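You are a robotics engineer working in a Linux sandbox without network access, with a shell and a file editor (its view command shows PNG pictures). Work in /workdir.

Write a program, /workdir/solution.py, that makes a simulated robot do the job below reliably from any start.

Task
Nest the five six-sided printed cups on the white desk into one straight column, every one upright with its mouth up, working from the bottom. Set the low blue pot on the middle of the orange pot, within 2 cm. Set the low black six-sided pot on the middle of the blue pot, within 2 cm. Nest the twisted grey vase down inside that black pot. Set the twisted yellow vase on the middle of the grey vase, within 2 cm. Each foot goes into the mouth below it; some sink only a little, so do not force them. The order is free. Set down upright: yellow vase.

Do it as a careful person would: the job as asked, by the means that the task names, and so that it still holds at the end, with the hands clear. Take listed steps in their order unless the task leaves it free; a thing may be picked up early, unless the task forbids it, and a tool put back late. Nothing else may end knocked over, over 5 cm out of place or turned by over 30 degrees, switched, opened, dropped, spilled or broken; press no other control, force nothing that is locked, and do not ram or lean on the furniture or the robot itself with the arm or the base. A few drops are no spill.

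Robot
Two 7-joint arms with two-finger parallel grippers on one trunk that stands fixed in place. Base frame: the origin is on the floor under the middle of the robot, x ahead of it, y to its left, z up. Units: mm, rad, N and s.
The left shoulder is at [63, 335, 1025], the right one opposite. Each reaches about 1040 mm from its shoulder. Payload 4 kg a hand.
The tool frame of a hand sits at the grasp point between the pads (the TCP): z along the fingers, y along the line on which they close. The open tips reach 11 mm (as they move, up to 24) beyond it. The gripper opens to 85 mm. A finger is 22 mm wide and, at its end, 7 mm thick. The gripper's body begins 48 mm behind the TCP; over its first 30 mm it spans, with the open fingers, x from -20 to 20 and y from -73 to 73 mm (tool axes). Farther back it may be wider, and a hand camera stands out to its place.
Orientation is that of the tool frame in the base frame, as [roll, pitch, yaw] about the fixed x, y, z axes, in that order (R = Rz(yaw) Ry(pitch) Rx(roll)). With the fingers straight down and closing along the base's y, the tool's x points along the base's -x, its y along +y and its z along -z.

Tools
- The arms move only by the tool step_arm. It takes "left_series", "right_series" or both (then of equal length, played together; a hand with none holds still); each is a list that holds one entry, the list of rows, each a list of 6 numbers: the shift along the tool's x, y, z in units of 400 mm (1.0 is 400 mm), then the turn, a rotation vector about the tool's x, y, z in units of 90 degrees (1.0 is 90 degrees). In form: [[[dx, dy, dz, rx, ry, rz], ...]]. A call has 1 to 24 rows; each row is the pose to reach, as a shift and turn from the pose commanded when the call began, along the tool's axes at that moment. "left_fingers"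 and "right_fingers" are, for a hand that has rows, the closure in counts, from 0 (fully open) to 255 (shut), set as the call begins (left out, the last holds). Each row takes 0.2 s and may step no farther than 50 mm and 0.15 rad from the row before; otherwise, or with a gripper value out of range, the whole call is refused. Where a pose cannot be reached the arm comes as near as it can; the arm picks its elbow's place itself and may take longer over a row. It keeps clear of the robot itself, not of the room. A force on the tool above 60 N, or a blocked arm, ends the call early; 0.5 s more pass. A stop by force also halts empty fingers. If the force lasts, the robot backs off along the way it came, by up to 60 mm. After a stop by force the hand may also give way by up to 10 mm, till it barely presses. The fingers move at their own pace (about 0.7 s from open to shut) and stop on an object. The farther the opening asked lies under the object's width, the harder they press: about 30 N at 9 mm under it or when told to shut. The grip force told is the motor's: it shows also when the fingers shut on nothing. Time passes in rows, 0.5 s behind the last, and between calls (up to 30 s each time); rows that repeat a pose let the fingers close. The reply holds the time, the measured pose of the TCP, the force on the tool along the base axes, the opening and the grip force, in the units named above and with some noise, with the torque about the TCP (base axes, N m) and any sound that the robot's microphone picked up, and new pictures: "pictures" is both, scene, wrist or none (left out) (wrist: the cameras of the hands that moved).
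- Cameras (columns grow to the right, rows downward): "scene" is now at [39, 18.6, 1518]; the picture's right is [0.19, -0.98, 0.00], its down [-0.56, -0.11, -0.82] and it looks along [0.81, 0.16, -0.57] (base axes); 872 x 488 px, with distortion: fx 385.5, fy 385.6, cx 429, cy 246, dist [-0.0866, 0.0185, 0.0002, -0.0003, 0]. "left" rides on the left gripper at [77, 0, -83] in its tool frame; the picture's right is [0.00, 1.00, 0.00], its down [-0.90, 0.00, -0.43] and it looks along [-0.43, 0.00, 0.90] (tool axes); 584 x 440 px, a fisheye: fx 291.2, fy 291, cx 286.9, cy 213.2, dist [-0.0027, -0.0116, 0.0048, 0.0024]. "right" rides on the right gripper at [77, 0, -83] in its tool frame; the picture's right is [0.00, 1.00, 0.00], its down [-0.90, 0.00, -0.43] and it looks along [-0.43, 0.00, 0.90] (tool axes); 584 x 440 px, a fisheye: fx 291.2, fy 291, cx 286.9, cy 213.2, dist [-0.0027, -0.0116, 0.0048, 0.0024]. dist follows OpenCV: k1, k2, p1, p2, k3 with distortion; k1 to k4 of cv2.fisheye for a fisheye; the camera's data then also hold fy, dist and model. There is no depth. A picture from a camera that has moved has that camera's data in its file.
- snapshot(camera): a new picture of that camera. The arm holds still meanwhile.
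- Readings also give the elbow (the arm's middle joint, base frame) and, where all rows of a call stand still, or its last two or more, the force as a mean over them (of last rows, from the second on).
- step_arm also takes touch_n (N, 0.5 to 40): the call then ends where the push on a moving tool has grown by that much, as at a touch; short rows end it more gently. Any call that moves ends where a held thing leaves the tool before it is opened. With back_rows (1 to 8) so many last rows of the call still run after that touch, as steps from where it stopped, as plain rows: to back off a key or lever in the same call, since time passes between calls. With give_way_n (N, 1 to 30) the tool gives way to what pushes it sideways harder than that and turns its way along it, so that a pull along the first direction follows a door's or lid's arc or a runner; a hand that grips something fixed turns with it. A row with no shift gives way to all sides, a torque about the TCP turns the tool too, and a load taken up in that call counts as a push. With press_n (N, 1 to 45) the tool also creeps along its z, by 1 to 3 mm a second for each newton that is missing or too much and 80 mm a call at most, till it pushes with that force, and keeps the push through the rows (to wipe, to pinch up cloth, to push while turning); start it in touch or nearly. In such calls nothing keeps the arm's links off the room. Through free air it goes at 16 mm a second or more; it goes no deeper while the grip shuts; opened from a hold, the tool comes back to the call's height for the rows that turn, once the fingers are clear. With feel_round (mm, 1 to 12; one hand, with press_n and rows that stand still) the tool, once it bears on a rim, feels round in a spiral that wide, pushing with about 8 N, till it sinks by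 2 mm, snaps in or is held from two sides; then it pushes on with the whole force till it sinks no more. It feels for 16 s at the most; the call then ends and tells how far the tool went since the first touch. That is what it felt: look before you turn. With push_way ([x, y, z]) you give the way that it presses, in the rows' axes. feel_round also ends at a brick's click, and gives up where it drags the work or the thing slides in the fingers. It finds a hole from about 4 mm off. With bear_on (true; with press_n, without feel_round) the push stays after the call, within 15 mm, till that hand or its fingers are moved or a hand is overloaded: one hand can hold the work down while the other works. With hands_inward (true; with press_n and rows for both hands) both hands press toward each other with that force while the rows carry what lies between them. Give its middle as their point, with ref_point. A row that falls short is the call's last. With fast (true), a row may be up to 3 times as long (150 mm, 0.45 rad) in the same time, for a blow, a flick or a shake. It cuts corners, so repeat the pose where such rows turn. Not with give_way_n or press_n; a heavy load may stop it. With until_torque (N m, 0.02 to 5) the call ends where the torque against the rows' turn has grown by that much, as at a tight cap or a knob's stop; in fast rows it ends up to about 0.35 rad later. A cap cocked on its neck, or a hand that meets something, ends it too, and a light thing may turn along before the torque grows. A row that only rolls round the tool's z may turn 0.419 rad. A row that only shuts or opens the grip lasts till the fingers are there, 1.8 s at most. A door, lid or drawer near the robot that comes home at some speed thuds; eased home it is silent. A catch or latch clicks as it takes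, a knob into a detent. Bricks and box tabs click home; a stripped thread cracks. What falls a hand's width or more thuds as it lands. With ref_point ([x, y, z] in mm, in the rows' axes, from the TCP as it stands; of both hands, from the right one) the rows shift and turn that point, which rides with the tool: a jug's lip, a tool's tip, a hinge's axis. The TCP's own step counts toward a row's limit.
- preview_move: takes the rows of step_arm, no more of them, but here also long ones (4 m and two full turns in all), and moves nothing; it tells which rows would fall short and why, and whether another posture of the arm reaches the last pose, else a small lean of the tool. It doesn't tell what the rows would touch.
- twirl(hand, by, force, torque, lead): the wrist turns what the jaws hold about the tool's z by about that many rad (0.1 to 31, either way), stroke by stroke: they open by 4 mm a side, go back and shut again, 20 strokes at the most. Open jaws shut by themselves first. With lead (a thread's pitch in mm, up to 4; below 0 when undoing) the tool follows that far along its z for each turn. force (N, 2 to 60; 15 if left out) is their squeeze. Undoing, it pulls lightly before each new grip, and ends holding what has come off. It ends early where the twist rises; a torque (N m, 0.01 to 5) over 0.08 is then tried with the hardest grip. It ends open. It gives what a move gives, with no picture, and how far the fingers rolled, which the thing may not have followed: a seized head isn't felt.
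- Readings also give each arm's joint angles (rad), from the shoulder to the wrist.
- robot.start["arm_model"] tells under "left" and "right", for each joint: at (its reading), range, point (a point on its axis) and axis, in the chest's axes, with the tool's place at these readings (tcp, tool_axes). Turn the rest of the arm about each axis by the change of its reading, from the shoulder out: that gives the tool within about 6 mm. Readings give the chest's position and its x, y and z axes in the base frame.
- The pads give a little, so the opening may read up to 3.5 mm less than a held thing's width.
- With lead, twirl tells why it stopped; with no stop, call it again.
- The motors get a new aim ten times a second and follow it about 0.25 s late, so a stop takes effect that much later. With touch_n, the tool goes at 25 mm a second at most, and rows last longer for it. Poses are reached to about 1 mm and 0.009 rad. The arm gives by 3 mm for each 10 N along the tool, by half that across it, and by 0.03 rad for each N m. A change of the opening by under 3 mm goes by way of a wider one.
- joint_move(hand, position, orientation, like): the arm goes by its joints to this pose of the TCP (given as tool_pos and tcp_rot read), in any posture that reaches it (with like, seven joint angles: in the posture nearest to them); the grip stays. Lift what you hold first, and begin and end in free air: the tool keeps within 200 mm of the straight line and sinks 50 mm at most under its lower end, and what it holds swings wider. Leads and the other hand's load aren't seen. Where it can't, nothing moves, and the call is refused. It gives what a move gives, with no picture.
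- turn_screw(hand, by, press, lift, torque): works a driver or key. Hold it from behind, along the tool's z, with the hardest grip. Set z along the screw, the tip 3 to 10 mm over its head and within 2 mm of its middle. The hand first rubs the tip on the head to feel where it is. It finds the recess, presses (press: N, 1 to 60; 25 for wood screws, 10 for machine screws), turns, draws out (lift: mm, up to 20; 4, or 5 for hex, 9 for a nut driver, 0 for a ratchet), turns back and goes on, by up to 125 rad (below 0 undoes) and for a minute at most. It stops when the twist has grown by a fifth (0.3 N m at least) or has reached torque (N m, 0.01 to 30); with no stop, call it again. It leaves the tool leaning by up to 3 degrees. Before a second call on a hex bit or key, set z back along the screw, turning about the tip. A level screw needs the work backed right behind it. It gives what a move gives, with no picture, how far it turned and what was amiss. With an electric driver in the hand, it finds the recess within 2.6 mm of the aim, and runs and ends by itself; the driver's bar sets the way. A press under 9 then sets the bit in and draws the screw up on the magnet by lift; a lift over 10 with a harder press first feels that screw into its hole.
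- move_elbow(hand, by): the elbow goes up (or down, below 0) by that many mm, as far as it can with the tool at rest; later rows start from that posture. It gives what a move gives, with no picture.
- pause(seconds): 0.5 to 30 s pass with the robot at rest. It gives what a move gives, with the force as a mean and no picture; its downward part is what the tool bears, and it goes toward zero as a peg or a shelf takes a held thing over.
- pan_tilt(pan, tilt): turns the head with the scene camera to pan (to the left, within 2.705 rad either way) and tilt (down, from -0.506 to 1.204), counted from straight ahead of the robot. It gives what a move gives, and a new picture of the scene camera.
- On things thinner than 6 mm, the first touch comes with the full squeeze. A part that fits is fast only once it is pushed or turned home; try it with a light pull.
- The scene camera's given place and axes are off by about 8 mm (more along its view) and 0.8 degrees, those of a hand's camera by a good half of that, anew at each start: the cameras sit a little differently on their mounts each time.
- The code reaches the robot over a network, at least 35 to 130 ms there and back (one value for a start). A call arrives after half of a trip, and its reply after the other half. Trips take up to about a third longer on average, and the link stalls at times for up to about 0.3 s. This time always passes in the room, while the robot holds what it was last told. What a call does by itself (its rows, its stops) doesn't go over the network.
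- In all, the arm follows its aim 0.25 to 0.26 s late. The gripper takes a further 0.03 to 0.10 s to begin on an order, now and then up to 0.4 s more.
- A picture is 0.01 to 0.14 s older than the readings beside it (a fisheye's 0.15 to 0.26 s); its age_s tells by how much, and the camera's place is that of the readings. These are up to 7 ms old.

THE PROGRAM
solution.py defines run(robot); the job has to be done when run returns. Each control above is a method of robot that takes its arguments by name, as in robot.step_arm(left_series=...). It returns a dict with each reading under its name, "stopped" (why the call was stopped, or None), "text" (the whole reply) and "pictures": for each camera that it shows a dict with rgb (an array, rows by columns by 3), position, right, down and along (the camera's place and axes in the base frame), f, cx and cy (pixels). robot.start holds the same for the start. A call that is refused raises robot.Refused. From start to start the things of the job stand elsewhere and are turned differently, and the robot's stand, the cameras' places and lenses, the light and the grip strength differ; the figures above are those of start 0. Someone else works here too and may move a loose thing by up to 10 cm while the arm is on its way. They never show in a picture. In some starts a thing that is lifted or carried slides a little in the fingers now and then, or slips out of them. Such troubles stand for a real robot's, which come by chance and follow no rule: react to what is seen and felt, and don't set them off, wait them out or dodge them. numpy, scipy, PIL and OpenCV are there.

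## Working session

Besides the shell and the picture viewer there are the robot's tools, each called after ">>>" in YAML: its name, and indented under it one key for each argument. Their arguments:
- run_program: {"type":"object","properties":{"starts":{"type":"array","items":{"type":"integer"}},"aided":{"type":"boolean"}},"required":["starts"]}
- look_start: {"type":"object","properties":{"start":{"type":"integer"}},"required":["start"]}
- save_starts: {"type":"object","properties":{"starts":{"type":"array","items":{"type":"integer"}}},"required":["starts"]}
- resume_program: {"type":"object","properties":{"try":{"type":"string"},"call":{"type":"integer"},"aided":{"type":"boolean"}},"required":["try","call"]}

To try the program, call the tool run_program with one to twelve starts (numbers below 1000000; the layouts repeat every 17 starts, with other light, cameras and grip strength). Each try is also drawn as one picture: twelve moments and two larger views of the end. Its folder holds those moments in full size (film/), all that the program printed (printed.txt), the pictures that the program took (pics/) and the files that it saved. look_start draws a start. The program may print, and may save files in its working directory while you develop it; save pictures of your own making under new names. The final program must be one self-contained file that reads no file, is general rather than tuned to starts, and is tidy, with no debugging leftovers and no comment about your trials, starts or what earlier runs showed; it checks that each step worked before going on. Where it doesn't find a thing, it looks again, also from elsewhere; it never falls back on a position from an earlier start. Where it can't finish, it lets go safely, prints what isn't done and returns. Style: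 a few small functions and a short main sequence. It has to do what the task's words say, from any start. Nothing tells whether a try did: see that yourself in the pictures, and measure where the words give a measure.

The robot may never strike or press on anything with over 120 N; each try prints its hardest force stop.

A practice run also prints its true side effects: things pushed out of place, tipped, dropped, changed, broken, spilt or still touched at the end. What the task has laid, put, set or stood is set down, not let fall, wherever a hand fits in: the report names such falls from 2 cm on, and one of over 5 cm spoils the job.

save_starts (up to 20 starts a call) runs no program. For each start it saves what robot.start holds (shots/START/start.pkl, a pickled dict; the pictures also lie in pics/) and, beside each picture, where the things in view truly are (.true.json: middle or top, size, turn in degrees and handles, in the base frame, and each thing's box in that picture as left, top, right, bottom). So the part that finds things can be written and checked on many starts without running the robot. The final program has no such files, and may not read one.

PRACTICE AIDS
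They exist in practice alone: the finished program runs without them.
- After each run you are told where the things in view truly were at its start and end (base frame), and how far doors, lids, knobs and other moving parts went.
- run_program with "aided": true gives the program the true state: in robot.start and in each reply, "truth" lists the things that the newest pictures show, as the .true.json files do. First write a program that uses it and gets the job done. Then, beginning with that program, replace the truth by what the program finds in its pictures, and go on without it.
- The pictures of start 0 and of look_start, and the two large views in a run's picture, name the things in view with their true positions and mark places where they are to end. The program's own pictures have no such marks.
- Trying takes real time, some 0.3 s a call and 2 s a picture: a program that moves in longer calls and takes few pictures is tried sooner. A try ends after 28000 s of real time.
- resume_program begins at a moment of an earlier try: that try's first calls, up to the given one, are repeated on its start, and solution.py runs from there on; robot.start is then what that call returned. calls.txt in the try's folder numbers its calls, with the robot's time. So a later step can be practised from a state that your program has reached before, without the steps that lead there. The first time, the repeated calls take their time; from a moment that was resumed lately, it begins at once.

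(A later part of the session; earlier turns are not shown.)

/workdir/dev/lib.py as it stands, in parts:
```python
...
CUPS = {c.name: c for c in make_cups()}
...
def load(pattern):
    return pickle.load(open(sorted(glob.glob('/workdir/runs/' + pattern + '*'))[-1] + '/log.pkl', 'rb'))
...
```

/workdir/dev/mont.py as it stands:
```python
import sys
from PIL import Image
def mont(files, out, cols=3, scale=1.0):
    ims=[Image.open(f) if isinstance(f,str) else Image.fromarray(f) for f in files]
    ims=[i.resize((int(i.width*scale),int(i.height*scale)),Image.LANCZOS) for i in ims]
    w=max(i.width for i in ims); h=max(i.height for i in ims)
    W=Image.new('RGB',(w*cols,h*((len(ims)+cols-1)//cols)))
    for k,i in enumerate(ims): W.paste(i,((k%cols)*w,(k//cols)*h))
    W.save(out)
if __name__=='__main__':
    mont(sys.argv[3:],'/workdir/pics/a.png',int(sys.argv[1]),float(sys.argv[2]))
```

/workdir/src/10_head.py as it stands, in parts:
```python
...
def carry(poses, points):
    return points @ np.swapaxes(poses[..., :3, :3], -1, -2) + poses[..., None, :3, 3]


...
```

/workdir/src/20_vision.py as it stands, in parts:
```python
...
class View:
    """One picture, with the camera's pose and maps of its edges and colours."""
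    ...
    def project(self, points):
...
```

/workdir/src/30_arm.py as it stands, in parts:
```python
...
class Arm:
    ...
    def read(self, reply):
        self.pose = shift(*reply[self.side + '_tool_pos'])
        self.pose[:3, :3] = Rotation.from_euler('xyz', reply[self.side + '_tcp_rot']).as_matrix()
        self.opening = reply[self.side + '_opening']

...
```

```bash
cd /workdir; cat dev/lib.py dev/ev.py dev/calls.py dev/mock.py; for s in 205 206 207 208; do echo == $s; cat runs/013_start$s/printed.txt | cut -c1-200 | head -30; done
```

```text
import glob, pickle, json, sys, time
exec(''.join(open(f).read() for f in sorted(glob.glob('/workdir/src/[0-9]*.py'))))
sys.path.insert(0, '/workdir/dev')
from mont import mont
np.set_printoptions(precision=2, suppress=True, linewidth=170)
NAMES = ['blue', 'orange', 'black', 'grey', 'yellow']
CUPS = {c.name: c for c in make_cups()}
YAW0 = dict(blue=0, orange=0, black=0, grey=-3, yellow=4.5)
def tpose(n, t):
    return shift(*t['centre'][:2], DESK + CUPS[n].height) @ turn('z', np.radians(t['yaw'] + YAW0[n]))
def toolpose(e):
    T = np.eye(4); T[:3, :3] = e['R']; T[:3, 3] = e['p']; return T
def overlay(view, cup, pose, size=300):
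    uv = view.project(carry(pose, cup.outline))
    c = (uv.min(0) + uv.max(0)) / 2; h = np.ptp(uv, axis=0).max() / 2 + 12; z = size / 2 / h
    M = np.array([[z, 0, size / 2 - z * c[0]], [0, z, size / 2 - z * c[1]]], float)
    im = cv2.warpAffine((255 * (view.rgb / 255.) ** 0.7).astype('uint8'), M, (size, size), flags=cv2.INTER_CUBIC)
    for p in uv * z + M[:, 2]: cv2.circle(im, tuple(int(v) for v in np.round(p)), 1, (0, 255, 0), -1)
    return im
def rpose(r, side):
    T = shift(*r[side + '_tool_pos']); T[:3, :3] = Rotation.from_euler('xyz', r[side + '_tcp_rot']).as_matrix(); return T
def printed(truth): return [t for t in truth or [] if 'printed' in t['name']]
def survey_views(s):
    L = pickle.load(open(f'/workdir/runs/007_start{s}/log.pkl','rb'))
    out = {}
    for e in L['log']:
        for k, p in e['reply']['pictures'].items():
            if k == 'scene': out[k] = View(p)
            else:
                m0 = np.linalg.inv(rpose(L['start'], k)) @ camera_pose(L['start']['pictures'][k])
                m, sc = fit_fingers(p, m0)
                out[k] = View(p, rpose(L['log'][3]['reply'], k) @ m)
    return out, dict(zip(NAMES, printed(L['log'][-1]['reply']['truth'])))
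def load(pattern):
    return pickle.load(open(sorted(glob.glob('/workdir/runs/' + pattern + '*'))[-1] + '/log.pkl', 'rb'))
def pics(L, lo, hi):
    return [p['rgb'] for e in L['log'][lo-1:hi] for p in e['reply']['pictures'].values()]
exec(open('/workdir/dev/lib.py').read())
def near(truth, cup, pose):
    mid = carry(pose, np.array([[0,0,-cup.height/2]]))[0]
    T = printed(truth)
    if not T: return ''
    t = min(T, key=lambda t: np.linalg.norm(mid - t['centre']))
    return f"err {np.round(mid - t['centre'],1)} tt{t['tilt']}"
def show(d, only=None):
    L = pickle.load(open(d + '/log.pkl', 'rb'))
    print('==', d, len(L['log']), 'calls')
    for e in L['ev']:
        i, t, k = e[:3]
        if only and k not in only: continue
        if k == 'spot':
            fn, n, before, pose, sc, vp, truth = e[3:]
            print(i, t, fn, n, 'none' if pose is None else f"s{sc:.2f} d{np.round(place(pose)-place(before),1)} tilt{tilt(pose):.1f} {near(truth, CUPS[n], pose)}")
        elif k == 'survey':
            print(i, t, 'survey col', e[3], ' '.join(f"{n[:3]}{'None' if p is None else place(p).round().astype(int).tolist()}" + ('' if p is None or tilt(p) < 6 else f't{tilt(p):.0f}') for n, p in e[4].items()))
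        elif k == 'insert':
            n, side, p, b, H, F, st = e[3:]
            print(i, t, 'INSERT', n, side, f'sunk {b[2,3]-p[2,3]+H:.1f} off {np.round(place(p)-place(b),1)[:2]} F{F}', 'touch' if st else 'no touch')
        else: print(i, t, *e[2:])
if __name__ == '__main__':
    only = sys.argv[2].split(',') if len(sys.argv) > 2 else None
    for d in sorted(glob.glob('/workdir/runs/' + sys.argv[1] + '*')): show(d, only)
exec(open('/workdir/dev/lib.py').read())
d = sorted(glob.glob('/workdir/runs/' + sys.argv[1] + '*'))[0]
L = pickle.load(open(d + '/log.pkl', 'rb'))
for i, e in enumerate(L['log']):
    if not int(sys.argv[2]) <= i+1 <= int(sys.argv[3]) or e['call'] != 'step_arm': continue
    r, kw = e['reply'], e['kw']
    side = 'left' if 'left_series' in kw else 'right'
    T = rpose(r, side)
    print(i+1, r['t'], e['fn'][1:], side[0], 'rows', len(kw[side+'_series'][0]), kw.get('touch_n',''), place(T), 'lean %.1f' % np.degrees(np.arctan2(T[2,0], -T[2,2])), 'F', r[side+'_force'], 'open', r[side+'_opening'], (r['stopped'] or '')[:60])
"""Kinematic stand-in for the robot: checks control flow and planning only."""
exec(open('/workdir/dev/lib.py').read())
LAY = pickle.load(open('/workdir/dev/layouts.pkl','rb'))
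START = pickle.load(open('/workdir/shots/0/start.pkl','rb'))
class Refused(Exception): pass
class Mock:
    Refused = Refused
    def __init__(s, truth):
        s.start, s.truth = START, truth
        s.T = {k: rpose(START, k) for k in ('left','right')}; s.open = dict(left=85., right=85.); s.held = {}
        s.calls = 0; s.notes = []; s.worst = 0; s.tight = 99
    def reply(s, stopped=None):
        r = dict(stopped=stopped, pictures={k: dict(START['pictures'][k], side=k) for k in START['pictures']})
        for k, T in s.T.items():
            r[k+'_tool_pos'] = place(T).tolist(); r[k+'_tcp_rot'] = Rotation.from_matrix(T[:3,:3]).as_euler('xyz').tolist(); r[k+'_opening'] = s.open[k]; r[k+'_force'] = [0,0,0]
        return r
    def snapshot(s, camera): return s.reply()
    def pan_tilt(s, pan, tilt): return s.reply()
    def support(s, n):
        c, P = CUPS[n], s.truth[n]
        low = carry(P, c.outline)[:, 2].min()
        for m, Q in list(s.truth.items())[::-1]:
            if m != n and np.linalg.norm((place(Q) - place(P))[:2]) < 10 and Q[2,3] < P[2,3] and tilt(P) < 2: return low - (Q[2,3] - c.sink[1] + 1)
        return low - DESK
    def step_arm(s, touch_n=None, **kw):
        s.calls += 1
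        k = 'left' if 'left_series' in kw else 'right'
        rows = np.array(kw[k+'_series'][0]); assert 1 <= len(rows) <= 24 and np.isfinite(rows).all()
        f = kw.get(k+'_fingers')
        if f == 255:
            s.open[k] = 0
            for n, P in s.truth.items():
                q = carry(np.linalg.inv(P), place(s.T[k])[None])[0]
                if np.hypot(*q[:2]) < 6 and -CUPS[n].height < q[2] < 5 and (k not in s.held or q[2] > -20):
                    s.held[k] = n, np.linalg.inv(s.T[k]) @ P; s.open[k] = 2*CUPS[n].mouth; s.notes.append(f"{k[0]}:{n[:3]} t{tilt(P):.0f} L{np.degrees(leaning(s.T[k])):.0f}")
        if f == 0:
            if k in s.held: s.notes.append(f">t{tilt(s.truth[s.held[k][0]]):.0f} L{np.degrees(leaning(s.T[k])):.0f}"); assert s.support(s.held[k][0]) < 6, s.support(s.held[k][0])
            s.open[k] = 85.; s.held.pop(k, None)
        T0 = s.T[k]
        for r in rows:
            D = np.eye(4); D[:3,3] = r[:3]*400; D[:3,:3] = Rotation.from_rotvec(r[3:]*np.pi/2).as_matrix()
            T = T0 @ D
            assert np.linalg.norm(place(T)-place(s.T[k])) <= 50 and Rotation.from_matrix(T[:3,:3] @ s.T[k][:3,:3].T).magnitude() <= 0.15
            s.T[k] = T
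            st = np.linalg.norm(place(T) - 309.5*T[:3,2] - [63, 335 if k=='left' else -335, 1025]); s.worst = max(s.worst, st)
            if k in s.held:
                n, H = s.held[k]; s.truth[n] = T @ H
                if touch_n and s.support(n) < 0: return s.reply('touch')
        return s.reply()
def fake_find(cup, view, poses, spread):
    P = M.truth[cup.name]
    if not len(poses): return None, 0
    ok = (np.linalg.norm(place(poses) - place(P), axis=1) < 12) & (poses[:, :3, 2] @ P[:3, 2] > 0.9)
    return (P.copy(), 0.7) if ok.any() else (None, 0.0)
find = fake_find
def find_standing(cup, views): return M.truth[cup.name].copy() if tilt(M.truth[cup.name]) < 5 else None
def find_fallen(cup, view, middle): return M.truth[cup.name].copy(), 0.7 * (np.abs(M.truth[cup.name][:2, 3] - middle[:2]).max() < 200)
def fit_fingers(picture, mount): return mount, 0.9
class View:
    def __init__(s, picture, pose=None): s.pose = camera_pose(picture) if pose is None else pose
    def project(s, p): return p
    def colour(s, p, name):
        x, y = p[..., 0], p[..., 1]
        return ((x > 560) & (y < 480) & ~((x > 810) & (y < -160)) & (x < 960)).astype(float)
def go(truth, label):
    global M
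    M = Mock(truth); t0 = time.time()
    import io, contextlib
    buf = io.StringIO()
    with contextlib.redirect_stdout(buf): run(M)
    label += ' ' + ';'.join(sorted(set(buf.getvalue().splitlines())))
    z = [M.truth[n] for n in CUPS]
    ok = all(np.linalg.norm((place(a)-place(b))[:2]) < 5 and a[2,3] < b[2,3] and tilt(b) < 3 for a, b in zip(z, z[1:]))
    print(label, 'OK' if ok else 'FAIL', M.calls, f'st{M.worst:.0f} {time.time()-t0:.0f}s', ' '.join(a + b for a, b in zip(M.notes[::2], M.notes[1::2]) if ' t0 ' not in a)[:150], len(M.notes)//2)
    return ok
if __name__ == '__main__':
    rng = np.random.default_rng(1)
    for i in range(int(sys.argv[2])):
        T = LAY[i % 17]
        truth = {n: tpose(n, T[n]) for n in CUPS}
        label = str(i)
        if sys.argv[1] != 'plain':
            n = list(CUPS)[1 + i % 4]; c = CUPS[n]
            while True:
                xy = np.array(T['orange']['centre'][:2]) + rng.uniform([-170, -250], [40, 250])
                if xy[0] > 590 and all(np.linalg.norm(xy - T[m]['centre'][:2]) > 95 for m in CUPS if m != n): break
            h = rng.uniform(-np.pi, np.pi)
            truth[n] = shift(*xy, 0) @ turn('z', h) @ (c.lying if sys.argv[1] == 'lying' else c.upturned) @ turn('z', rng.uniform(0, 6))
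            label += f' {n} {xy.round()} h{np.degrees(h):.0f}'
        go(truth, label)
== 205
the left arm stopped: it fell short
the grey cup is not where it was
the left arm stopped: it fell short
the right arm stopped: it fell short
the right arm stopped: it fell short
the right arm stopped: it fell short
the right arm stopped: it fell short
the right arm stopped: it fell short
the right arm stopped: it fell short
the right arm stopped: it fell short
the right arm stopped: it fell short
the right arm stopped: it fell short
the right arm stopped: it fell short
the right arm stopped: it fell short
== 206
the blue cup is not where it was
the left arm stopped: stopped in row 7 (left hand): the held thing left the tool; the commanded pose is now the measured one
the yellow cup is out of reach
the yellow cup is not where it was
the right arm stopped: it fell short
the right arm stopped: it fell short
the right arm stopped: it fell short
the right arm stopped: it fell short
the right arm stopped: it fell short
the right arm stopped: it fell short
the right arm stopped: it fell short
the right arm stopped: it fell short
the right arm stopped: it fell short
== 207
the grey cup is not where it was
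the grey cup is not where it was
the right arm stopped: it fell short
the right arm stopped: it fell short
the right arm stopped: it fell short
the right arm stopped: it fell short
the right arm stopped: it fell short
the right arm stopped: it fell short
the right arm stopped: it fell short
the right arm stopped: it fell short
the right arm stopped: it fell short
the right arm stopped: it fell short
the right arm stopped: it fell short
== 208
the blue cup is not where it was
the blue cup is not where it was
the blue cup is not where it was
the blue cup is not where it was
the blue cup is not where it was
the blue cup is not where it was
the blue cup is not where it was
the blue cup is not where it was
the blue cup is not where it was
the blue cup is not where it was
the blue cup is not where it was
the blue cup is not where it was
the blue cup is not where it was
the blue cup is not where it was
the blue cup is not where it was
the blue cup is not where it was
```

```bash
cd /workdir; python3 dev/ev.py 013_start205 | cut -c1-220 | head -60
```

```text
== /workdir/runs/013_start205 156 calls
7 14.1 LAY grey [840. 180.] 162
9 24.9 pick grey s0.72 d[-1.1 -2.2  0. ] tilt0.0 err [ 0.8  0.3 -0. ] tt0
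11 27.4 pick grey s0.71 d[-0.5 -0.1  0.7] tilt0.5 err [ 0.3 -0.2  0.7] tt0
15 33.8 see_held grey s0.64 d[ 0.7 -0.1  0.8] tilt0.2 err [-0.2  0.3  1.5] tt0
20 45.0 trouble the grey cup is not where it was
20 45.0 release grey s0.21 d[ 4.3 14.1  0.8] tilt85.5 err [ -8.6 -11.6   1.3] tt84
21 49.5 LAY yellow [700. -40.] 95
23 54.1 pick yellow s0.40 d[-1.7  0.8  0. ] tilt0.0 err [-0.8 -1.4  0. ] tt0
25 56.6 pick yellow s0.69 d[-0.2  0.7  0.3] tilt0.5 err [-1.  -1.1  0.3] tt0
29 63.0 see_held yellow s0.70 d[-0.2  0.9  0.1] tilt0.4 err [-1.2 -0.9 -0.1] tt0
34 74.6 release yellow s0.72 d[4.8 0.6 0.3] tilt85.5 err [0.5 0.  1.2] tt86
38 80.6 survey col 0 ora[742, -182, 845] blu[852, 12, 845] bla[712, -332, 845] gre[804, 191, 822]t84 yel[700, 15, 823]t86
40 90.3 pick blue s0.74 d[-2.2 -4.2  0. ] tilt0.0 err [-0.2 -0.9  0.3] tt0
42 92.7 pick blue s0.81 d[-0.6  0.1  0.5] tilt0.5 err [-0.7 -0.9  0.8] tt0
46 99.1 see_held blue s0.79 d[ 0.2  0.1 -0.1] tilt0.5 err [-0.8  0.1  0.3] tt0
48 103.6 see_held blue s0.87 d[ 0.  -0.1  0.1] tilt0.3 err [-0.9 -0.3  0. ] tt1
48 103.6 bring orange s0.74 d[-1.1  0.8 -0. ] tilt0.0 err [-0.2 -0.8  0.3] tt0
50 106.0 see_held blue s0.94 d[ 0.   0.1 -0.1] tilt11.8 err [-1.5 -0.5 -0. ] tt12
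52 113.3 INSERT blue rel15 right sunk 9.2 off [ 1.1 -0.8] F[-0.5, 0.4, 0.5] touch
55 116.3 release blue s0.90 d[-0.  -0.1 -0.2] tilt0.4 err [-1.  -0.5  0.6] tt1
59 121.4 survey col 2 ora[741, -181, 845] blu[742, -182, 890] bla[712, -332, 845] gre[804, 191, 822]t84 yel[700, 15, 823]t86
61 126.0 pick black s0.65 d[-1.7  0.2  0. ] tilt0.0 err [-0.7 -1.3  0.4] tt0
63 128.5 pick black s0.88 d[-0.1  0.9  0.9] tilt0.6 err [-0.6 -0.6  1.3] tt0
67 134.6 see_held black s0.81 d[0.7 1.6 0. ] tilt0.4 err [-0.4  0.3  1. ] tt0
69 137.9 see_held black s0.79 d[-0.  -0.   0.1] tilt0.3 err [-0.9 -0.2  1.3] tt0
69 137.9 bring blue s0.86 d[ 0.6 -0.2  0. ] tilt0.4 err [-0.4 -0.7  0.6] tt1
71 140.1 see_held black s0.84 d[ 0.1 -0.  -0.1] tilt12.0 err [-0.7 -0.9  1. ] tt12
73 147.7 INSERT black rel45 right sunk 10.0 off [0.1 0.9] F[0.0, -0.2, -0.7] touch
76 150.6 release black s0.84 d[ 0.1 -0.1 -0.3] tilt0.4 err [-0.3 -0.3  0.1] tt1
80 155.7 survey col 3 ora[741, -181, 845] blu[742, -182, 890] bla[743, -181, 934] gre[804, 191, 822]t84 yel[700, 15, 823]t86
82 160.0 hunt grey s0.69 d[-154.9 -185.9   -9.1] tilt89.4 err [-94.2  43.3   2.5] tt86
84 165.7 pick grey s0.69 d[ 8.  -6.6 -2.7] tilt102.8 err [-85.2  36.9   8.8] tt86
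85 168.2 trouble the left arm stopped: it fell short
89 173.9 survey col 3 ora[741, -181, 845] blu[742, -182, 890] bla[743, -181, 934] gre[657, -1, 818]t103 yel[700, 15, 823]t86
91 182.4 hunt grey s0.72 d[-30.6  46.8  -9.1] tilt66.8 err [-113.7   83.5  -12.5] tt86
94 192.9 trouble the grey cup is not where it was
94 192.9 pick grey s0.15 d[14.5 15.4 -1.9] tilt70.8 err [-99.3 106.7 -11.8] tt86
98 199.2 survey col 3 ora[741, -181, 845] blu[742, -182, 890] bla[743, -181, 934] gre[626, 45, 821]t67 yel[700, 15, 823]t86
100 204.4 hunt grey s0.72 d[-157.1 -109.9   -9.1] tilt87.7 err [-195.9  -27.     1.4] tt86
101 209.2 trouble the left arm stopped: it fell short
105 214.6 survey col 3 ora[741, -181, 845] blu[742, -182, 890] bla[743, -181, 934] gre[469, -64, 821]t88 yel[700, 15, 823]t86
106 224.9 trouble the right arm stopped: it fell short
110 228.8 survey col 3 ora[741, -181, 845] blu[742, -182, 890] bla[743, -181, 934] gre[469, -64, 821]t88 yel[700, 15, 823]t86
111 232.4 trouble the right arm stopped: it fell short
115 236.2 survey col 3 ora[741, -181, 845] blu[742, -182, 890] bla[743, -181, 934] gre[469, -64, 821]t88 yel[700, 15, 823]t86
116 239.9 trouble the right arm stopped: it fell short
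120 243.8 survey col 3 ora[741, -181, 845] blu[742, -182, 890] bla[743, -181, 934] gre[469, -64, 821]t88 yel[700, 15, 823]t86
121 247.4 trouble the right arm stopped: it fell short
125 251.4 survey col 3 ora[741, -181, 845] blu[742, -182, 890] bla[743, -181, 934] gre[469, -64, 821]t88 yel[700, 15, 823]t86
126 256.4 trouble the right arm stopped: it fell short
130 260.2 survey col 3 ora[741, -181, 845] blu[742, -182, 890] bla[743, -181, 934] gre[469, -64, 821]t88 yel[700, 15, 823]t86
131 264.3 trouble the right arm stopped: it fell short
135 268.2 survey col 3 ora[741, -181, 845] blu[742, -182, 890] bla[743, -181, 934] gre[469, -64, 821]t88 yel[700, 15, 823]t86
136 272.3 trouble the right arm stopped: it fell short
140 276.2 survey col 3 ora[741, -181, 845] blu[742, -182, 890] bla[743, -181, 934] gre[469, -64, 821]t88 yel[700, 15, 823]t86
141 280.1 trouble the right arm stopped: it fell short
145 283.9 survey col 3 ora[741, -181, 845] blu[742, -182, 890] bla[743, -181, 934] gre[469, -64, 821]t88 yel[700, 15, 823]t86
146 287.9 trouble the right arm stopped: it fell short
150 291.8 survey col 3 ora[741, -181, 845] blu[742, -182, 890] bla[743, -181, 934] gre[469, -64, 821]t88 yel[700, 15, 823]t86
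```

```bash
cd /workdir; cat > dev/v1.py <<'E'
exec(open('/workdir/dev/lib.py').read())
L = load(sys.argv[1]); calls = [int(a) for a in sys.argv[2:]]
ims = []
for e in L['ev']:
    if e[2] == 'spot' and e[0] in calls:
        i = e[0]; fn, n, before, pose, sc, vp, truth = e[3:]
        p = list(L['log'][i-1]['reply']['pictures'].values())[0]
        v = View(p, vp); im = p['rgb'].copy()
        if pose is not None:
            for q in v.project(carry(pose, CUPS[n].outline)): cv2.circle(im, tuple(int(x) for x in np.round(q)), 1, (0,255,0), -1)
        cv2.putText(im, f'{i} {fn} {n} {sc:.2f}', (5, 20), 0, 0.6, (255,0,0), 2)
        ims.append(im)
while len(ims) % 3: ims.append(np.zeros_like(ims[0]))
cv2.imwrite('/workdir/pics/v1.png', np.vstack([np.hstack(ims[i:i+3]) for i in range(0, len(ims), 3)])[..., ::-1])
E
python3 dev/v1.py 013_start205 20 82 84 91 94 100
```

```text
(no output)
```

View /workdir/pics/v1.png

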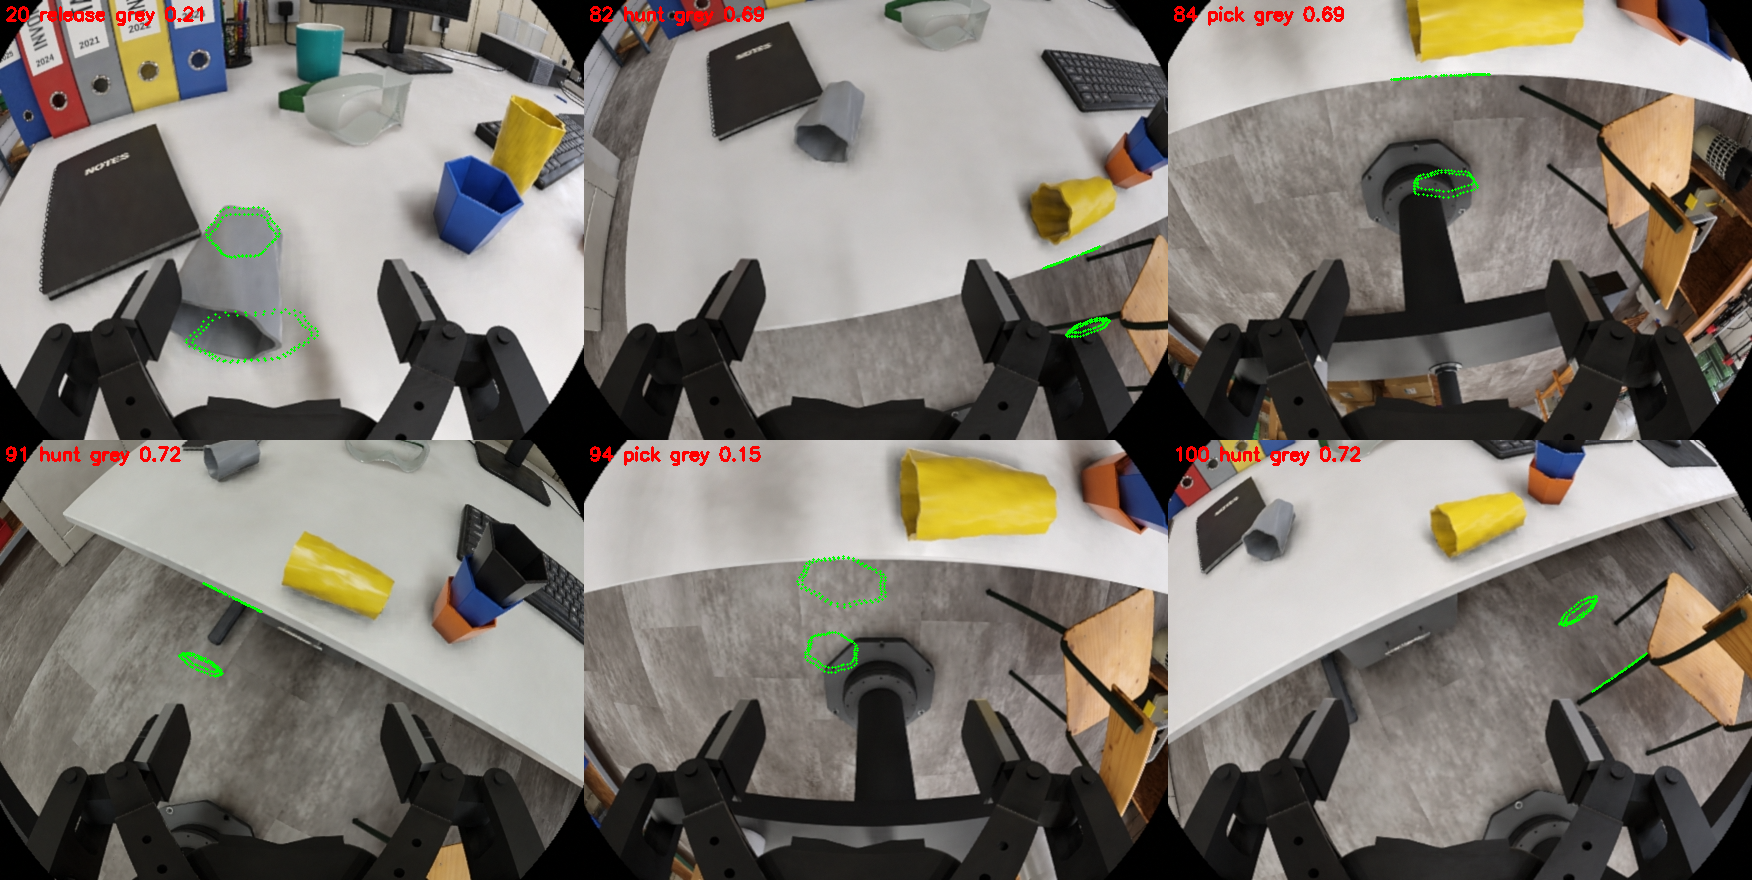

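```bash
cd /workdir; for s in 206 207 208; do python3 dev/ev.py 013_start$s | grep -v survey | cut -c1-150 | awk '!(/fell short/ && n++>2)' | head -62; done
```

```text
== /workdir/runs/013_start206 188 calls
7 14.0 LAY yellow [660. 100.] -56
9 26.5 trouble the yellow cup is not where it was
9 26.5 pick yellow s0.32 d[ 0.8 -3.8 -0. ] tilt0.0 err [-1.2 -0.9  0. ] tt0
10 32.0 LAY grey [ 720. -440.] 26
13 38.4 trouble the grey cup is not where it was
13 38.4 pick grey s0.33 d[-1.3 -2.6 -0. ] tilt0.0 err [-1.8 -0.9 -0. ] tt0
20 53.6 pick blue s0.70 d[-1.2 -0.4 -0. ] tilt0.0 err [-1.5  0.1  0.3] tt0
22 56.0 trouble the blue cup is not where it was
22 56.0 pick blue s0.29 d[-28.   15.4   0.2] tilt12.6 err [ 22.9 -15.9   1.2] tt0
28 67.2 hunt blue s0.53 d[-61.7  37.6  14.7] tilt0.0 err [-1.2 -0.4  0.3] tt0
30 71.4 pick blue s0.71 d[-0.5  0.9  0. ] tilt0.0 err [-1.6  0.6  0.3] tt0
32 73.8 pick blue s0.76 d[ 0.3 -0.7  0.3] tilt0.3 err [-1.3 -0.   0.7] tt0
36 79.9 see_held blue s0.73 d[0.2 0.5 0.5] tilt0.5 err [-1.4 -0.5  0.6] tt0
38 83.7 see_held blue s0.81 d[-0.  -0.   0.1] tilt0.0 err [-1.2  0.   1.2] tt0
38 83.7 bring orange s0.81 d[ 0.4 -2.7 -0. ] tilt0.0 err [-1.2 -0.1  0.4] tt0
40 86.2 see_held blue s0.86 d[-1.  -0.4 -0.4] tilt13.0 err [-1.5 -0.2  0.1] tt13
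42 93.6 INSERT blue rel15 right sunk 9.0 off [ 0.3 -0.7] F[-0.3, -0.3, 0.2] touch
45 96.5 release blue s0.75 d[ 0.  -0.  -0.6] tilt0.2 err [-0.8 -0.9  0.4] tt0
51 106.5 pick black s0.56 d[ 0.1 -1.   0. ] tilt0.0 err [-1.4  0.5  0.3] tt0
53 108.9 pick black s0.84 d[-0.  -0.   0.7] tilt0.2 err [-1.5  0.5  1.1] tt0
57 115.2 see_held black s0.78 d[ 0.8 -0.6  0.2] tilt0.3 err [-1.1  0.5  1.2] tt0
59 118.7 see_held black s0.73 d[-0.1 -0.   0.3] tilt0.3 err [-0.7 -0.6  1.2] tt1
59 118.7 bring blue s0.81 d[-0.3  0.3 -0. ] tilt0.2 err [-1.1 -0.6  0.4] tt0
61 121.2 see_held black s0.81 d[ 0.1  0.  -0.1] tilt11.9 err [-0.8  0.1  0.2] tt12
63 128.6 INSERT black rel45 right sunk 9.8 off [0.1 0.2] F[-0.2, -0.1, 0.3] touch
66 131.5 release black s0.79 d[-0.1  0.   0.1] tilt0.3 err [-1.1 -0.2  0.4] tt0
72 141.8 hunt grey s0.52 d[-0.3 -1.5 38. ] tilt0.0 err [-0.9  0.2 -0. ] tt0
74 146.7 pick grey s0.63 d[-0.3  0.7 -0. ] tilt0.0 err [-1.2  0.9 -0. ] tt0
76 149.1 pick grey s0.71 d[-0.1 -0.1  0.2] tilt0.4 err [-1.3  1.   0.2] tt0
80 155.3 see_held grey s0.64 d[ 0.2 -0.8  0.4] tilt0.3 err [-1.1  0.4  0.5] tt0
82 159.0 see_held grey s0.53 d[-1.2  1.1  0.1] tilt1.8 err [-0.9  1.  -0.3] tt2
82 159.0 bring black s0.52 d[0.1 2.6 0. ] tilt0.3 err [-0.9  2.4  0.4] tt0
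84 161.6 see_held grey s0.59 d[-0.  0. -0.] tilt12.1 err [-1.2  1.  -0.1] tt12
87 173.0 INSERT grey rel45 left sunk 52.6 off [-0.7  0.1] F[0.8, 0.4, -0.7] touch
90 175.9 release grey s0.70 d[ 0.1 -0.1  0.1] tilt0.1 err [-0.7  1.2  0.2] tt0
96 186.1 hunt yellow s0.51 d[ 1.3 -2.3 66. ] tilt0.0 err [-0.8  0.6  0. ] tt0
98 190.4 pick yellow s0.74 d[-0.2 -0.3  0. ] tilt0.0 err [-1.   0.3  0. ] tt0
100 192.7 pick yellow s0.76 d[0.2 0.1 0.5] tilt0.3 err [-0.7  0.7  0.5] tt0
104 199.0 see_held yellow s0.71 d[0.3 0.7 0.2] tilt0.6 err [-1.1  1.2  0.7] tt1
105 201.3 trouble the left arm stopped: stopped in row 7 (left hand): the held thing left the tool; the commanded pose is now the measured one
112 212.4 hunt yellow s0.33 d[128.1  26.9  -9.2] tilt90.9 err [ -5.9 -24.3 -24.4] tt39
114 215.8 hunt yellow s0.34 d[206.5  82.5  -9.2] tilt87.8 err [ -1.8 -23.5 -27.3] tt39
116 219.8 hunt yellow s0.46 d[79.5 15.4 -9.2] tilt93.0 err [ 62.9  13.9 -22.4] tt39
116 219.8 trouble the yellow cup is out of reach
122 235.4 hunt yellow s0.37 d[-60.4  11.2  -9.2] tilt87.9 err [  3.5  24.9 -27.1] tt39
124 239.3 hunt yellow s0.33 d[16.2 82.7 -9.2] tilt85.5 err [-10.6 -23.1 -29.3] tt39
126 244.1 hunt yellow s0.17 d[  -9.4 -200.5   -9.2] tilt104.2 err [ 10.2 -10.2 -12.2] tt39
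128 248.0 hunt yellow s0.36 d[203.8  81.6  -9.2] tilt89.6 err [ -3.  -24.3 -25.6] tt39
131 256.3 hunt yellow none
134 262.5 hunt yellow s0.23 d[ 237.9 -224.5   -9.2] tilt107.7 err [-15.3   7.1  -9.1] tt39
137 270.1 hunt yellow s0.12 d[-134.5 -159.6   -9.2] tilt72.9 err [-149.6 -319.7  -11.8] tt0
139 273.7 hunt yellow none
141 276.1 hunt yellow s0.61 d[-243.8  -42.1   -9.2] tilt64.4 err [-177.5 -450.8  -19.1] tt0
143 280.6 trouble the yellow cup is not where it was
143 280.6 pick yellow none
148 287.1 trouble the right arm stopped: it fell short
153 293.9 trouble the right arm stopped: it fell short
158 300.2 trouble the right arm stopped: it fell short
== /workdir/runs/013_start207 169 calls
7 13.8 LAY black [ 740. -440.] -96
9 23.7 pick black s0.40 d[-2.8 -2.7  0. ] tilt0.0 err [-0.3 -0.2  0.3] tt0
11 26.5 pick black s0.79 d[-0.7  0.3 -0.3] tilt0.6 err [-0.7  0.2  0.1] tt0
15 32.8 see_held black s0.73 d[ 0.3 -0.   0.7] tilt0.3 err [-0.9 -0.2  0.1] tt0
20 44.5 release black s0.69 d[ 1.9 -0.1 -0.2] tilt81.6 err [11.3 -1.2  0.6] tt82
21 49.9 LAY grey [ 680. -180.] 67
23 55.2 pick grey s0.45 d[-2.2  0.6  0. ] tilt0.0 err [0.1 0.2 0. ] tt0
25 58.1 pick grey s0.68 d[-0.5 -1.7  0.8] tilt0.4 err [-0.1 -1.5  0.8] tt0
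29 64.4 see_held grey s0.64 d[ 0.5  0.2 -0.2] tilt0.4 err [-0.3 -0.8  0.3] tt0
34 76.1 release grey s0.69 d[-5.3  3.1  1.3] tilt83.7 err [-0.1  0.7  1.1] tt84
40 88.8 pick blue s0.65 d[-2.2  1.1  0. ] tilt0.0 err [-0.2  0.4  0.4] tt0
42 91.2 pick blue s0.79 d[-0.2 -0.1  0.7] tilt0.7 err [-0.2  0.5  1. ] tt0
46 97.4 see_held blue s0.77 d[-0.3  0.1  0.1] tilt0.9 err [-0.2  0.1  1. ] tt0
48 101.6 see_held blue s0.77 d[ 0.1 -0.   0. ] tilt0.3 err [-0.4  0.1  0.2] tt1
48 101.6 bring orange s0.81 d[-1.9 -0.8 -0. ] tilt0.0 err [-0.2 -0.5  0.3] tt0
50 103.7 see_held blue s0.81 d[-0.1  0.  -0.1] tilt12.0 err [-0.8  0.4  0.1] tt11
52 111.1 INSERT blue rel15 left sunk 9.1 off [-0.2  0.3] F[0.7, -0.1, 0.8] touch
55 114.1 release blue s0.79 d[ 0.6 -0.3 -0.4] tilt0.2 err [0.3 0.5 0.6] tt1
61 124.0 hunt black s0.49 d[-49.3   8.4  -3. ] tilt82.8 err [-0.1 -0.6 -0.4] tt82
63 131.7 pick black s0.70 d[-0.1  0.1  0. ] tilt81.8 err [-0.2 -0.5 -0.9] tt82
65 134.1 pick black s0.76 d[-0.2  0.3  0.5] tilt81.5 err [-0.3 -0.2 -0.6] tt82
69 140.2 see_held black s0.88 d[0.2 0.1 1.3] tilt81.5 err [0.3 0.1 1.1] tt82
74 152.6 release black s0.84 d[ 0.8 -0.  -0.2] tilt0.5 err [-0.7 -0.1  0.5] tt0
80 162.8 pick black s0.61 d[ 0.6  0.1 -0. ] tilt0.5 err [-0.1  0.   0.5] tt0
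82 165.2 pick black s0.82 d[-0.3  0.3  1.1] tilt0.8 err [-0.4  0.2  1.6] tt0
86 171.3 see_held black s0.71 d[-0.3  1.  -0.2] tilt0.7 err [-0.4  0.5  1.1] tt0
88 176.7 see_held black s0.68 d[-0.  -0.1  0.3] tilt0.2 err [-1.  -0.1  0.5] tt1
88 176.7 bring blue s0.82 d[-0.2 -0.1  0. ] tilt0.2 err [0.1 0.4 0.6] tt1
90 179.3 see_held black s0.78 d[ 0.1  0.  -0.2] tilt12.2 err [-0.1 -0.3  1.3] tt11
92 187.0 INSERT black rel45 right sunk 9.7 off [0.8 0.9] F[-1.1, 0.9, 0.3] touch
95 189.9 release black s0.77 d[0.3 0.2 0.2] tilt0.1 err [ 0.1 -0.5  0.7] tt1
101 200.9 hunt grey s0.68 d[-142.   144.7   -9.1] tilt87.5 err [-76.4  -0.8   2.2] tt0
103 205.8 pick grey s0.66 d[-7.   6.1  2.3] tilt75.0 err [-82.1   5.3  -3.9] tt0
105 208.7 trouble the grey cup is not where it was
105 208.7 pick grey none
111 223.4 hunt grey s0.68 d[ -16.9 -187.4   -9.1] tilt65.9 err [-186.9    0.2  -13.1] tt84
114 233.7 trouble the grey cup is not where it was
114 233.7 pick grey s0.16 d[11.5 16.2 -0.2] tilt61.3 err [-170.7    1.3  -16. ] tt84
119 244.1 trouble the right arm stopped: it fell short
124 253.4 trouble the right arm stopped: it fell short
129 262.6 trouble the right arm stopped: it fell short
== /workdir/runs/013_start208 163 calls
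7 14.3 LAY black [840.  40.] 170
9 26.6 pick black s0.66 d[ 0.3 -3.1  0. ] tilt0.0 err [ 0.5 -0.1  0.4] tt0
11 29.2 pick black s0.74 d[-0.6 -0.3  1. ] tilt0.4 err [ 0.1 -0.5  1.4] tt0
15 35.9 see_held black s0.86 d[-0.8  0.7  0.5] tilt0.4 err [0.2 0.5 1.4] tt0
20 47.9 release black s0.91 d[-1.7 -4.   0.1] tilt82.2 err [-1.   0.5 -0.5] tt82
21 54.6 LAY blue [800. 200.] -157
23 59.5 pick blue s0.74 d[-1.5 -7.7  0. ] tilt0.0 err [ 0.5 -0.   0.4] tt0
25 62.1 pick blue s0.74 d[-0.2  0.3  0.5] tilt0.3 err [0.2 0.2 0.8] tt0
29 69.0 see_held blue s0.87 d[-0.1  0.1  1. ] tilt0.1 err [0.7 0.3 1.1] tt0
35 82.6 release blue s0.76 d[-2.9  5.7 -1.9] tilt82.5 err [-1.2 -0.5 -1.2] tt82
41 98.0 hunt blue s0.59 d[-0.3  0.2 -3. ] tilt82.1 err [-1.5 -0.4  0.2] tt82
43 102.6 trouble the blue cup is not where it was
43 102.6 pick blue s0.20 d[ 1.4  0.5 -3.7] tilt82.7 err [-0.   0.3 -3.1] tt82
49 114.5 hunt blue s0.58 d[ 0. -0. -3.] tilt81.9 err [-1.6 -0.2  0.1] tt82
51 119.1 trouble the blue cup is not where it was
51 119.1 pick blue s0.22 d[23.6 14.1 -6.5] tilt89.2 err [22.9 12.6 -2.9] tt82
57 130.7 hunt blue s0.61 d[-0.1  0.2 -3. ] tilt82.0 err [-1.6 -0.1  0.2] tt82
59 135.4 trouble the blue cup is not where it was
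59 135.4 pick blue s0.19 d[ 1.4  0.4 -3.7] tilt82.4 err [-0.1  0.3 -3.3] tt82
65 147.1 hunt blue s0.57 d[-0.1 -0.  -3. ] tilt81.9 err [-1.7 -0.1  0.2] tt82
67 151.6 trouble the blue cup is not where it was
67 151.6 pick blue s0.21 d[24.1 13.5 -7.3] tilt90.3 err [23.2 12.  -3.2] tt82
73 162.9 hunt blue s0.61 d[-0. -0. -3.] tilt82.1 err [-1.7 -0.2  0.2] tt82
75 167.5 trouble the blue cup is not where it was
75 167.5 pick blue s0.20 d[ 1.2  0.1 -3.5] tilt82.5 err [-0.4 -0.2 -3.1] tt82
81 178.8 hunt blue s0.60 d[ 0.3  0.3 -3. ] tilt82.1 err [-1.4  0.2  0.2] tt82
83 183.3 trouble the blue cup is not where it was
83 183.3 pick blue s0.21 d[ 1.1  0.  -2.3] tilt80.9 err [-0.3  0.1 -2.6] tt82
89 194.7 hunt blue s0.59 d[-0.3 -0.2 -3. ] tilt81.9 err [-1.7 -0.   0.1] tt82
91 199.2 trouble the blue cup is not where it was
91 199.2 pick blue s0.21 d[ 1.5  0.4 -3.1] tilt82.3 err [-0.1  0.2 -2.8] tt82
97 210.1 hunt blue s0.58 d[-0.  -0.2 -3. ] tilt82.0 err [-1.7 -0.3  0.2] tt82
99 214.6 trouble the blue cup is not where it was
99 214.6 pick blue s0.19 d[ 1.2  0.4 -3.1] tilt82.4 err [-0.5 -0.  -2.7] tt82
105 225.5 hunt blue s0.60 d[ 0.4 -0.  -3. ] tilt82.3 err [-1.3 -0.3  0.3] tt82
107 230.0 trouble the blue cup is not where it was
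107 230.0 pick blue s0.22 d[ 1.1  0.3 -3. ] tilt82.6 err [-0.2 -0.1 -2.5] tt82
113 241.6 hunt blue s0.60 d[-0.1  0.2 -3. ] tilt82.1 err [-1.4 -0.1  0.2] tt82
115 246.3 trouble the blue cup is not where it was
115 246.3 pick blue s0.23 d[ 1.   0.  -3.1] tilt82.6 err [-0.4 -0.1 -2.6] tt82
121 258.0 hunt blue s0.57 d[-0.2  0.2 -3. ] tilt82.1 err [-1.6  0.1  0.2] tt82
123 262.5 trouble the blue cup is not where it was
123 262.5 pick blue s0.19 d[ 1.9  0.2 -4.3] tilt82.6 err [ 0.3  0.2 -3.8] tt82
129 273.9 hunt blue s0.58 d[ 0.3 -0.4 -3. ] tilt82.0 err [-1.3 -0.3  0.2] tt82
131 278.5 trouble the blue cup is not where it was
131 278.5 pick blue s0.17 d[ 1.2  0.9 -3.3] tilt81.0 err [-0.1  0.3 -3.6] tt82
137 289.9 hunt blue s0.55 d[ 0.  -0.2 -3. ] tilt81.9 err [-1.3 -0.5  0.2] tt82
139 294.6 trouble the blue cup is not where it was
139 294.6 pick blue s0.20 d[ 1.4  0.5 -3.7] tilt82.9 err [ 0.1  0.2 -3.1] tt82
145 305.9 hunt blue s0.57 d[-0.2  0.2 -3. ] tilt82.1 err [-1.5 -0.2  0.2] tt82
147 310.3 trouble the blue cup is not where it was
147 310.3 pick blue s0.19 d[ 1.6  0.4 -3.3] tilt82.6 err [ 0.1  0.1 -2.9] tt82
153 322.4 hunt blue s0.57 d[-0.2 -0.  -3. ] tilt82.0 err [-1.7 -0.3  0.2] tt82
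155 326.7 trouble the blue cup is not where it was
155 326.7 pick blue s0.20 d[ 1.6  0.6 -3.3] tilt82.7 err [-0.   0.3 -2.8] tt82
161 337.6 hunt blue s0.60 d[ 0.1 -0.1 -3. ] tilt82.0 err [-1.5 -0.4  0.2] tt82
163 342.1 trouble the blue cup is not where it was
163 342.1 pick blue s0.20 d[ 1.5  0.1 -3.6] tilt82.8 err [ 0.  -0.1 -3. ] tt82
```

```bash
cd /workdir; python3 dev/v1.py 013_start208 35 41 43 ; cp pics/v1.png pics/v1a.png; python3 dev/v1.py 013_start206 9 13 22 104 112 114 116 126 141; ls runs/013_start206 runs/013_start206/film; cat runs/013_start206/*.txt | grep -v '^ *[0-9]' | tail -5 | cut -c1-300
```

```text
runs/013_start206:
calls.txt
film
film.png
log.pkl
pics
printed.txt
solution.py

runs/013_start206/film:
00_0s.png
01_26s.png
02_54s.png
03_74s.png
04_101s.png
05_126s.png
06_167s.png
07_203s.png
08_239s.png
09_284s.png
10_317s.png
11_338s.png
the right arm stopped: it fell short
the right arm stopped: it fell short
the right arm stopped: it fell short
the right arm stopped: it fell short
the right arm stopped: it fell short
```

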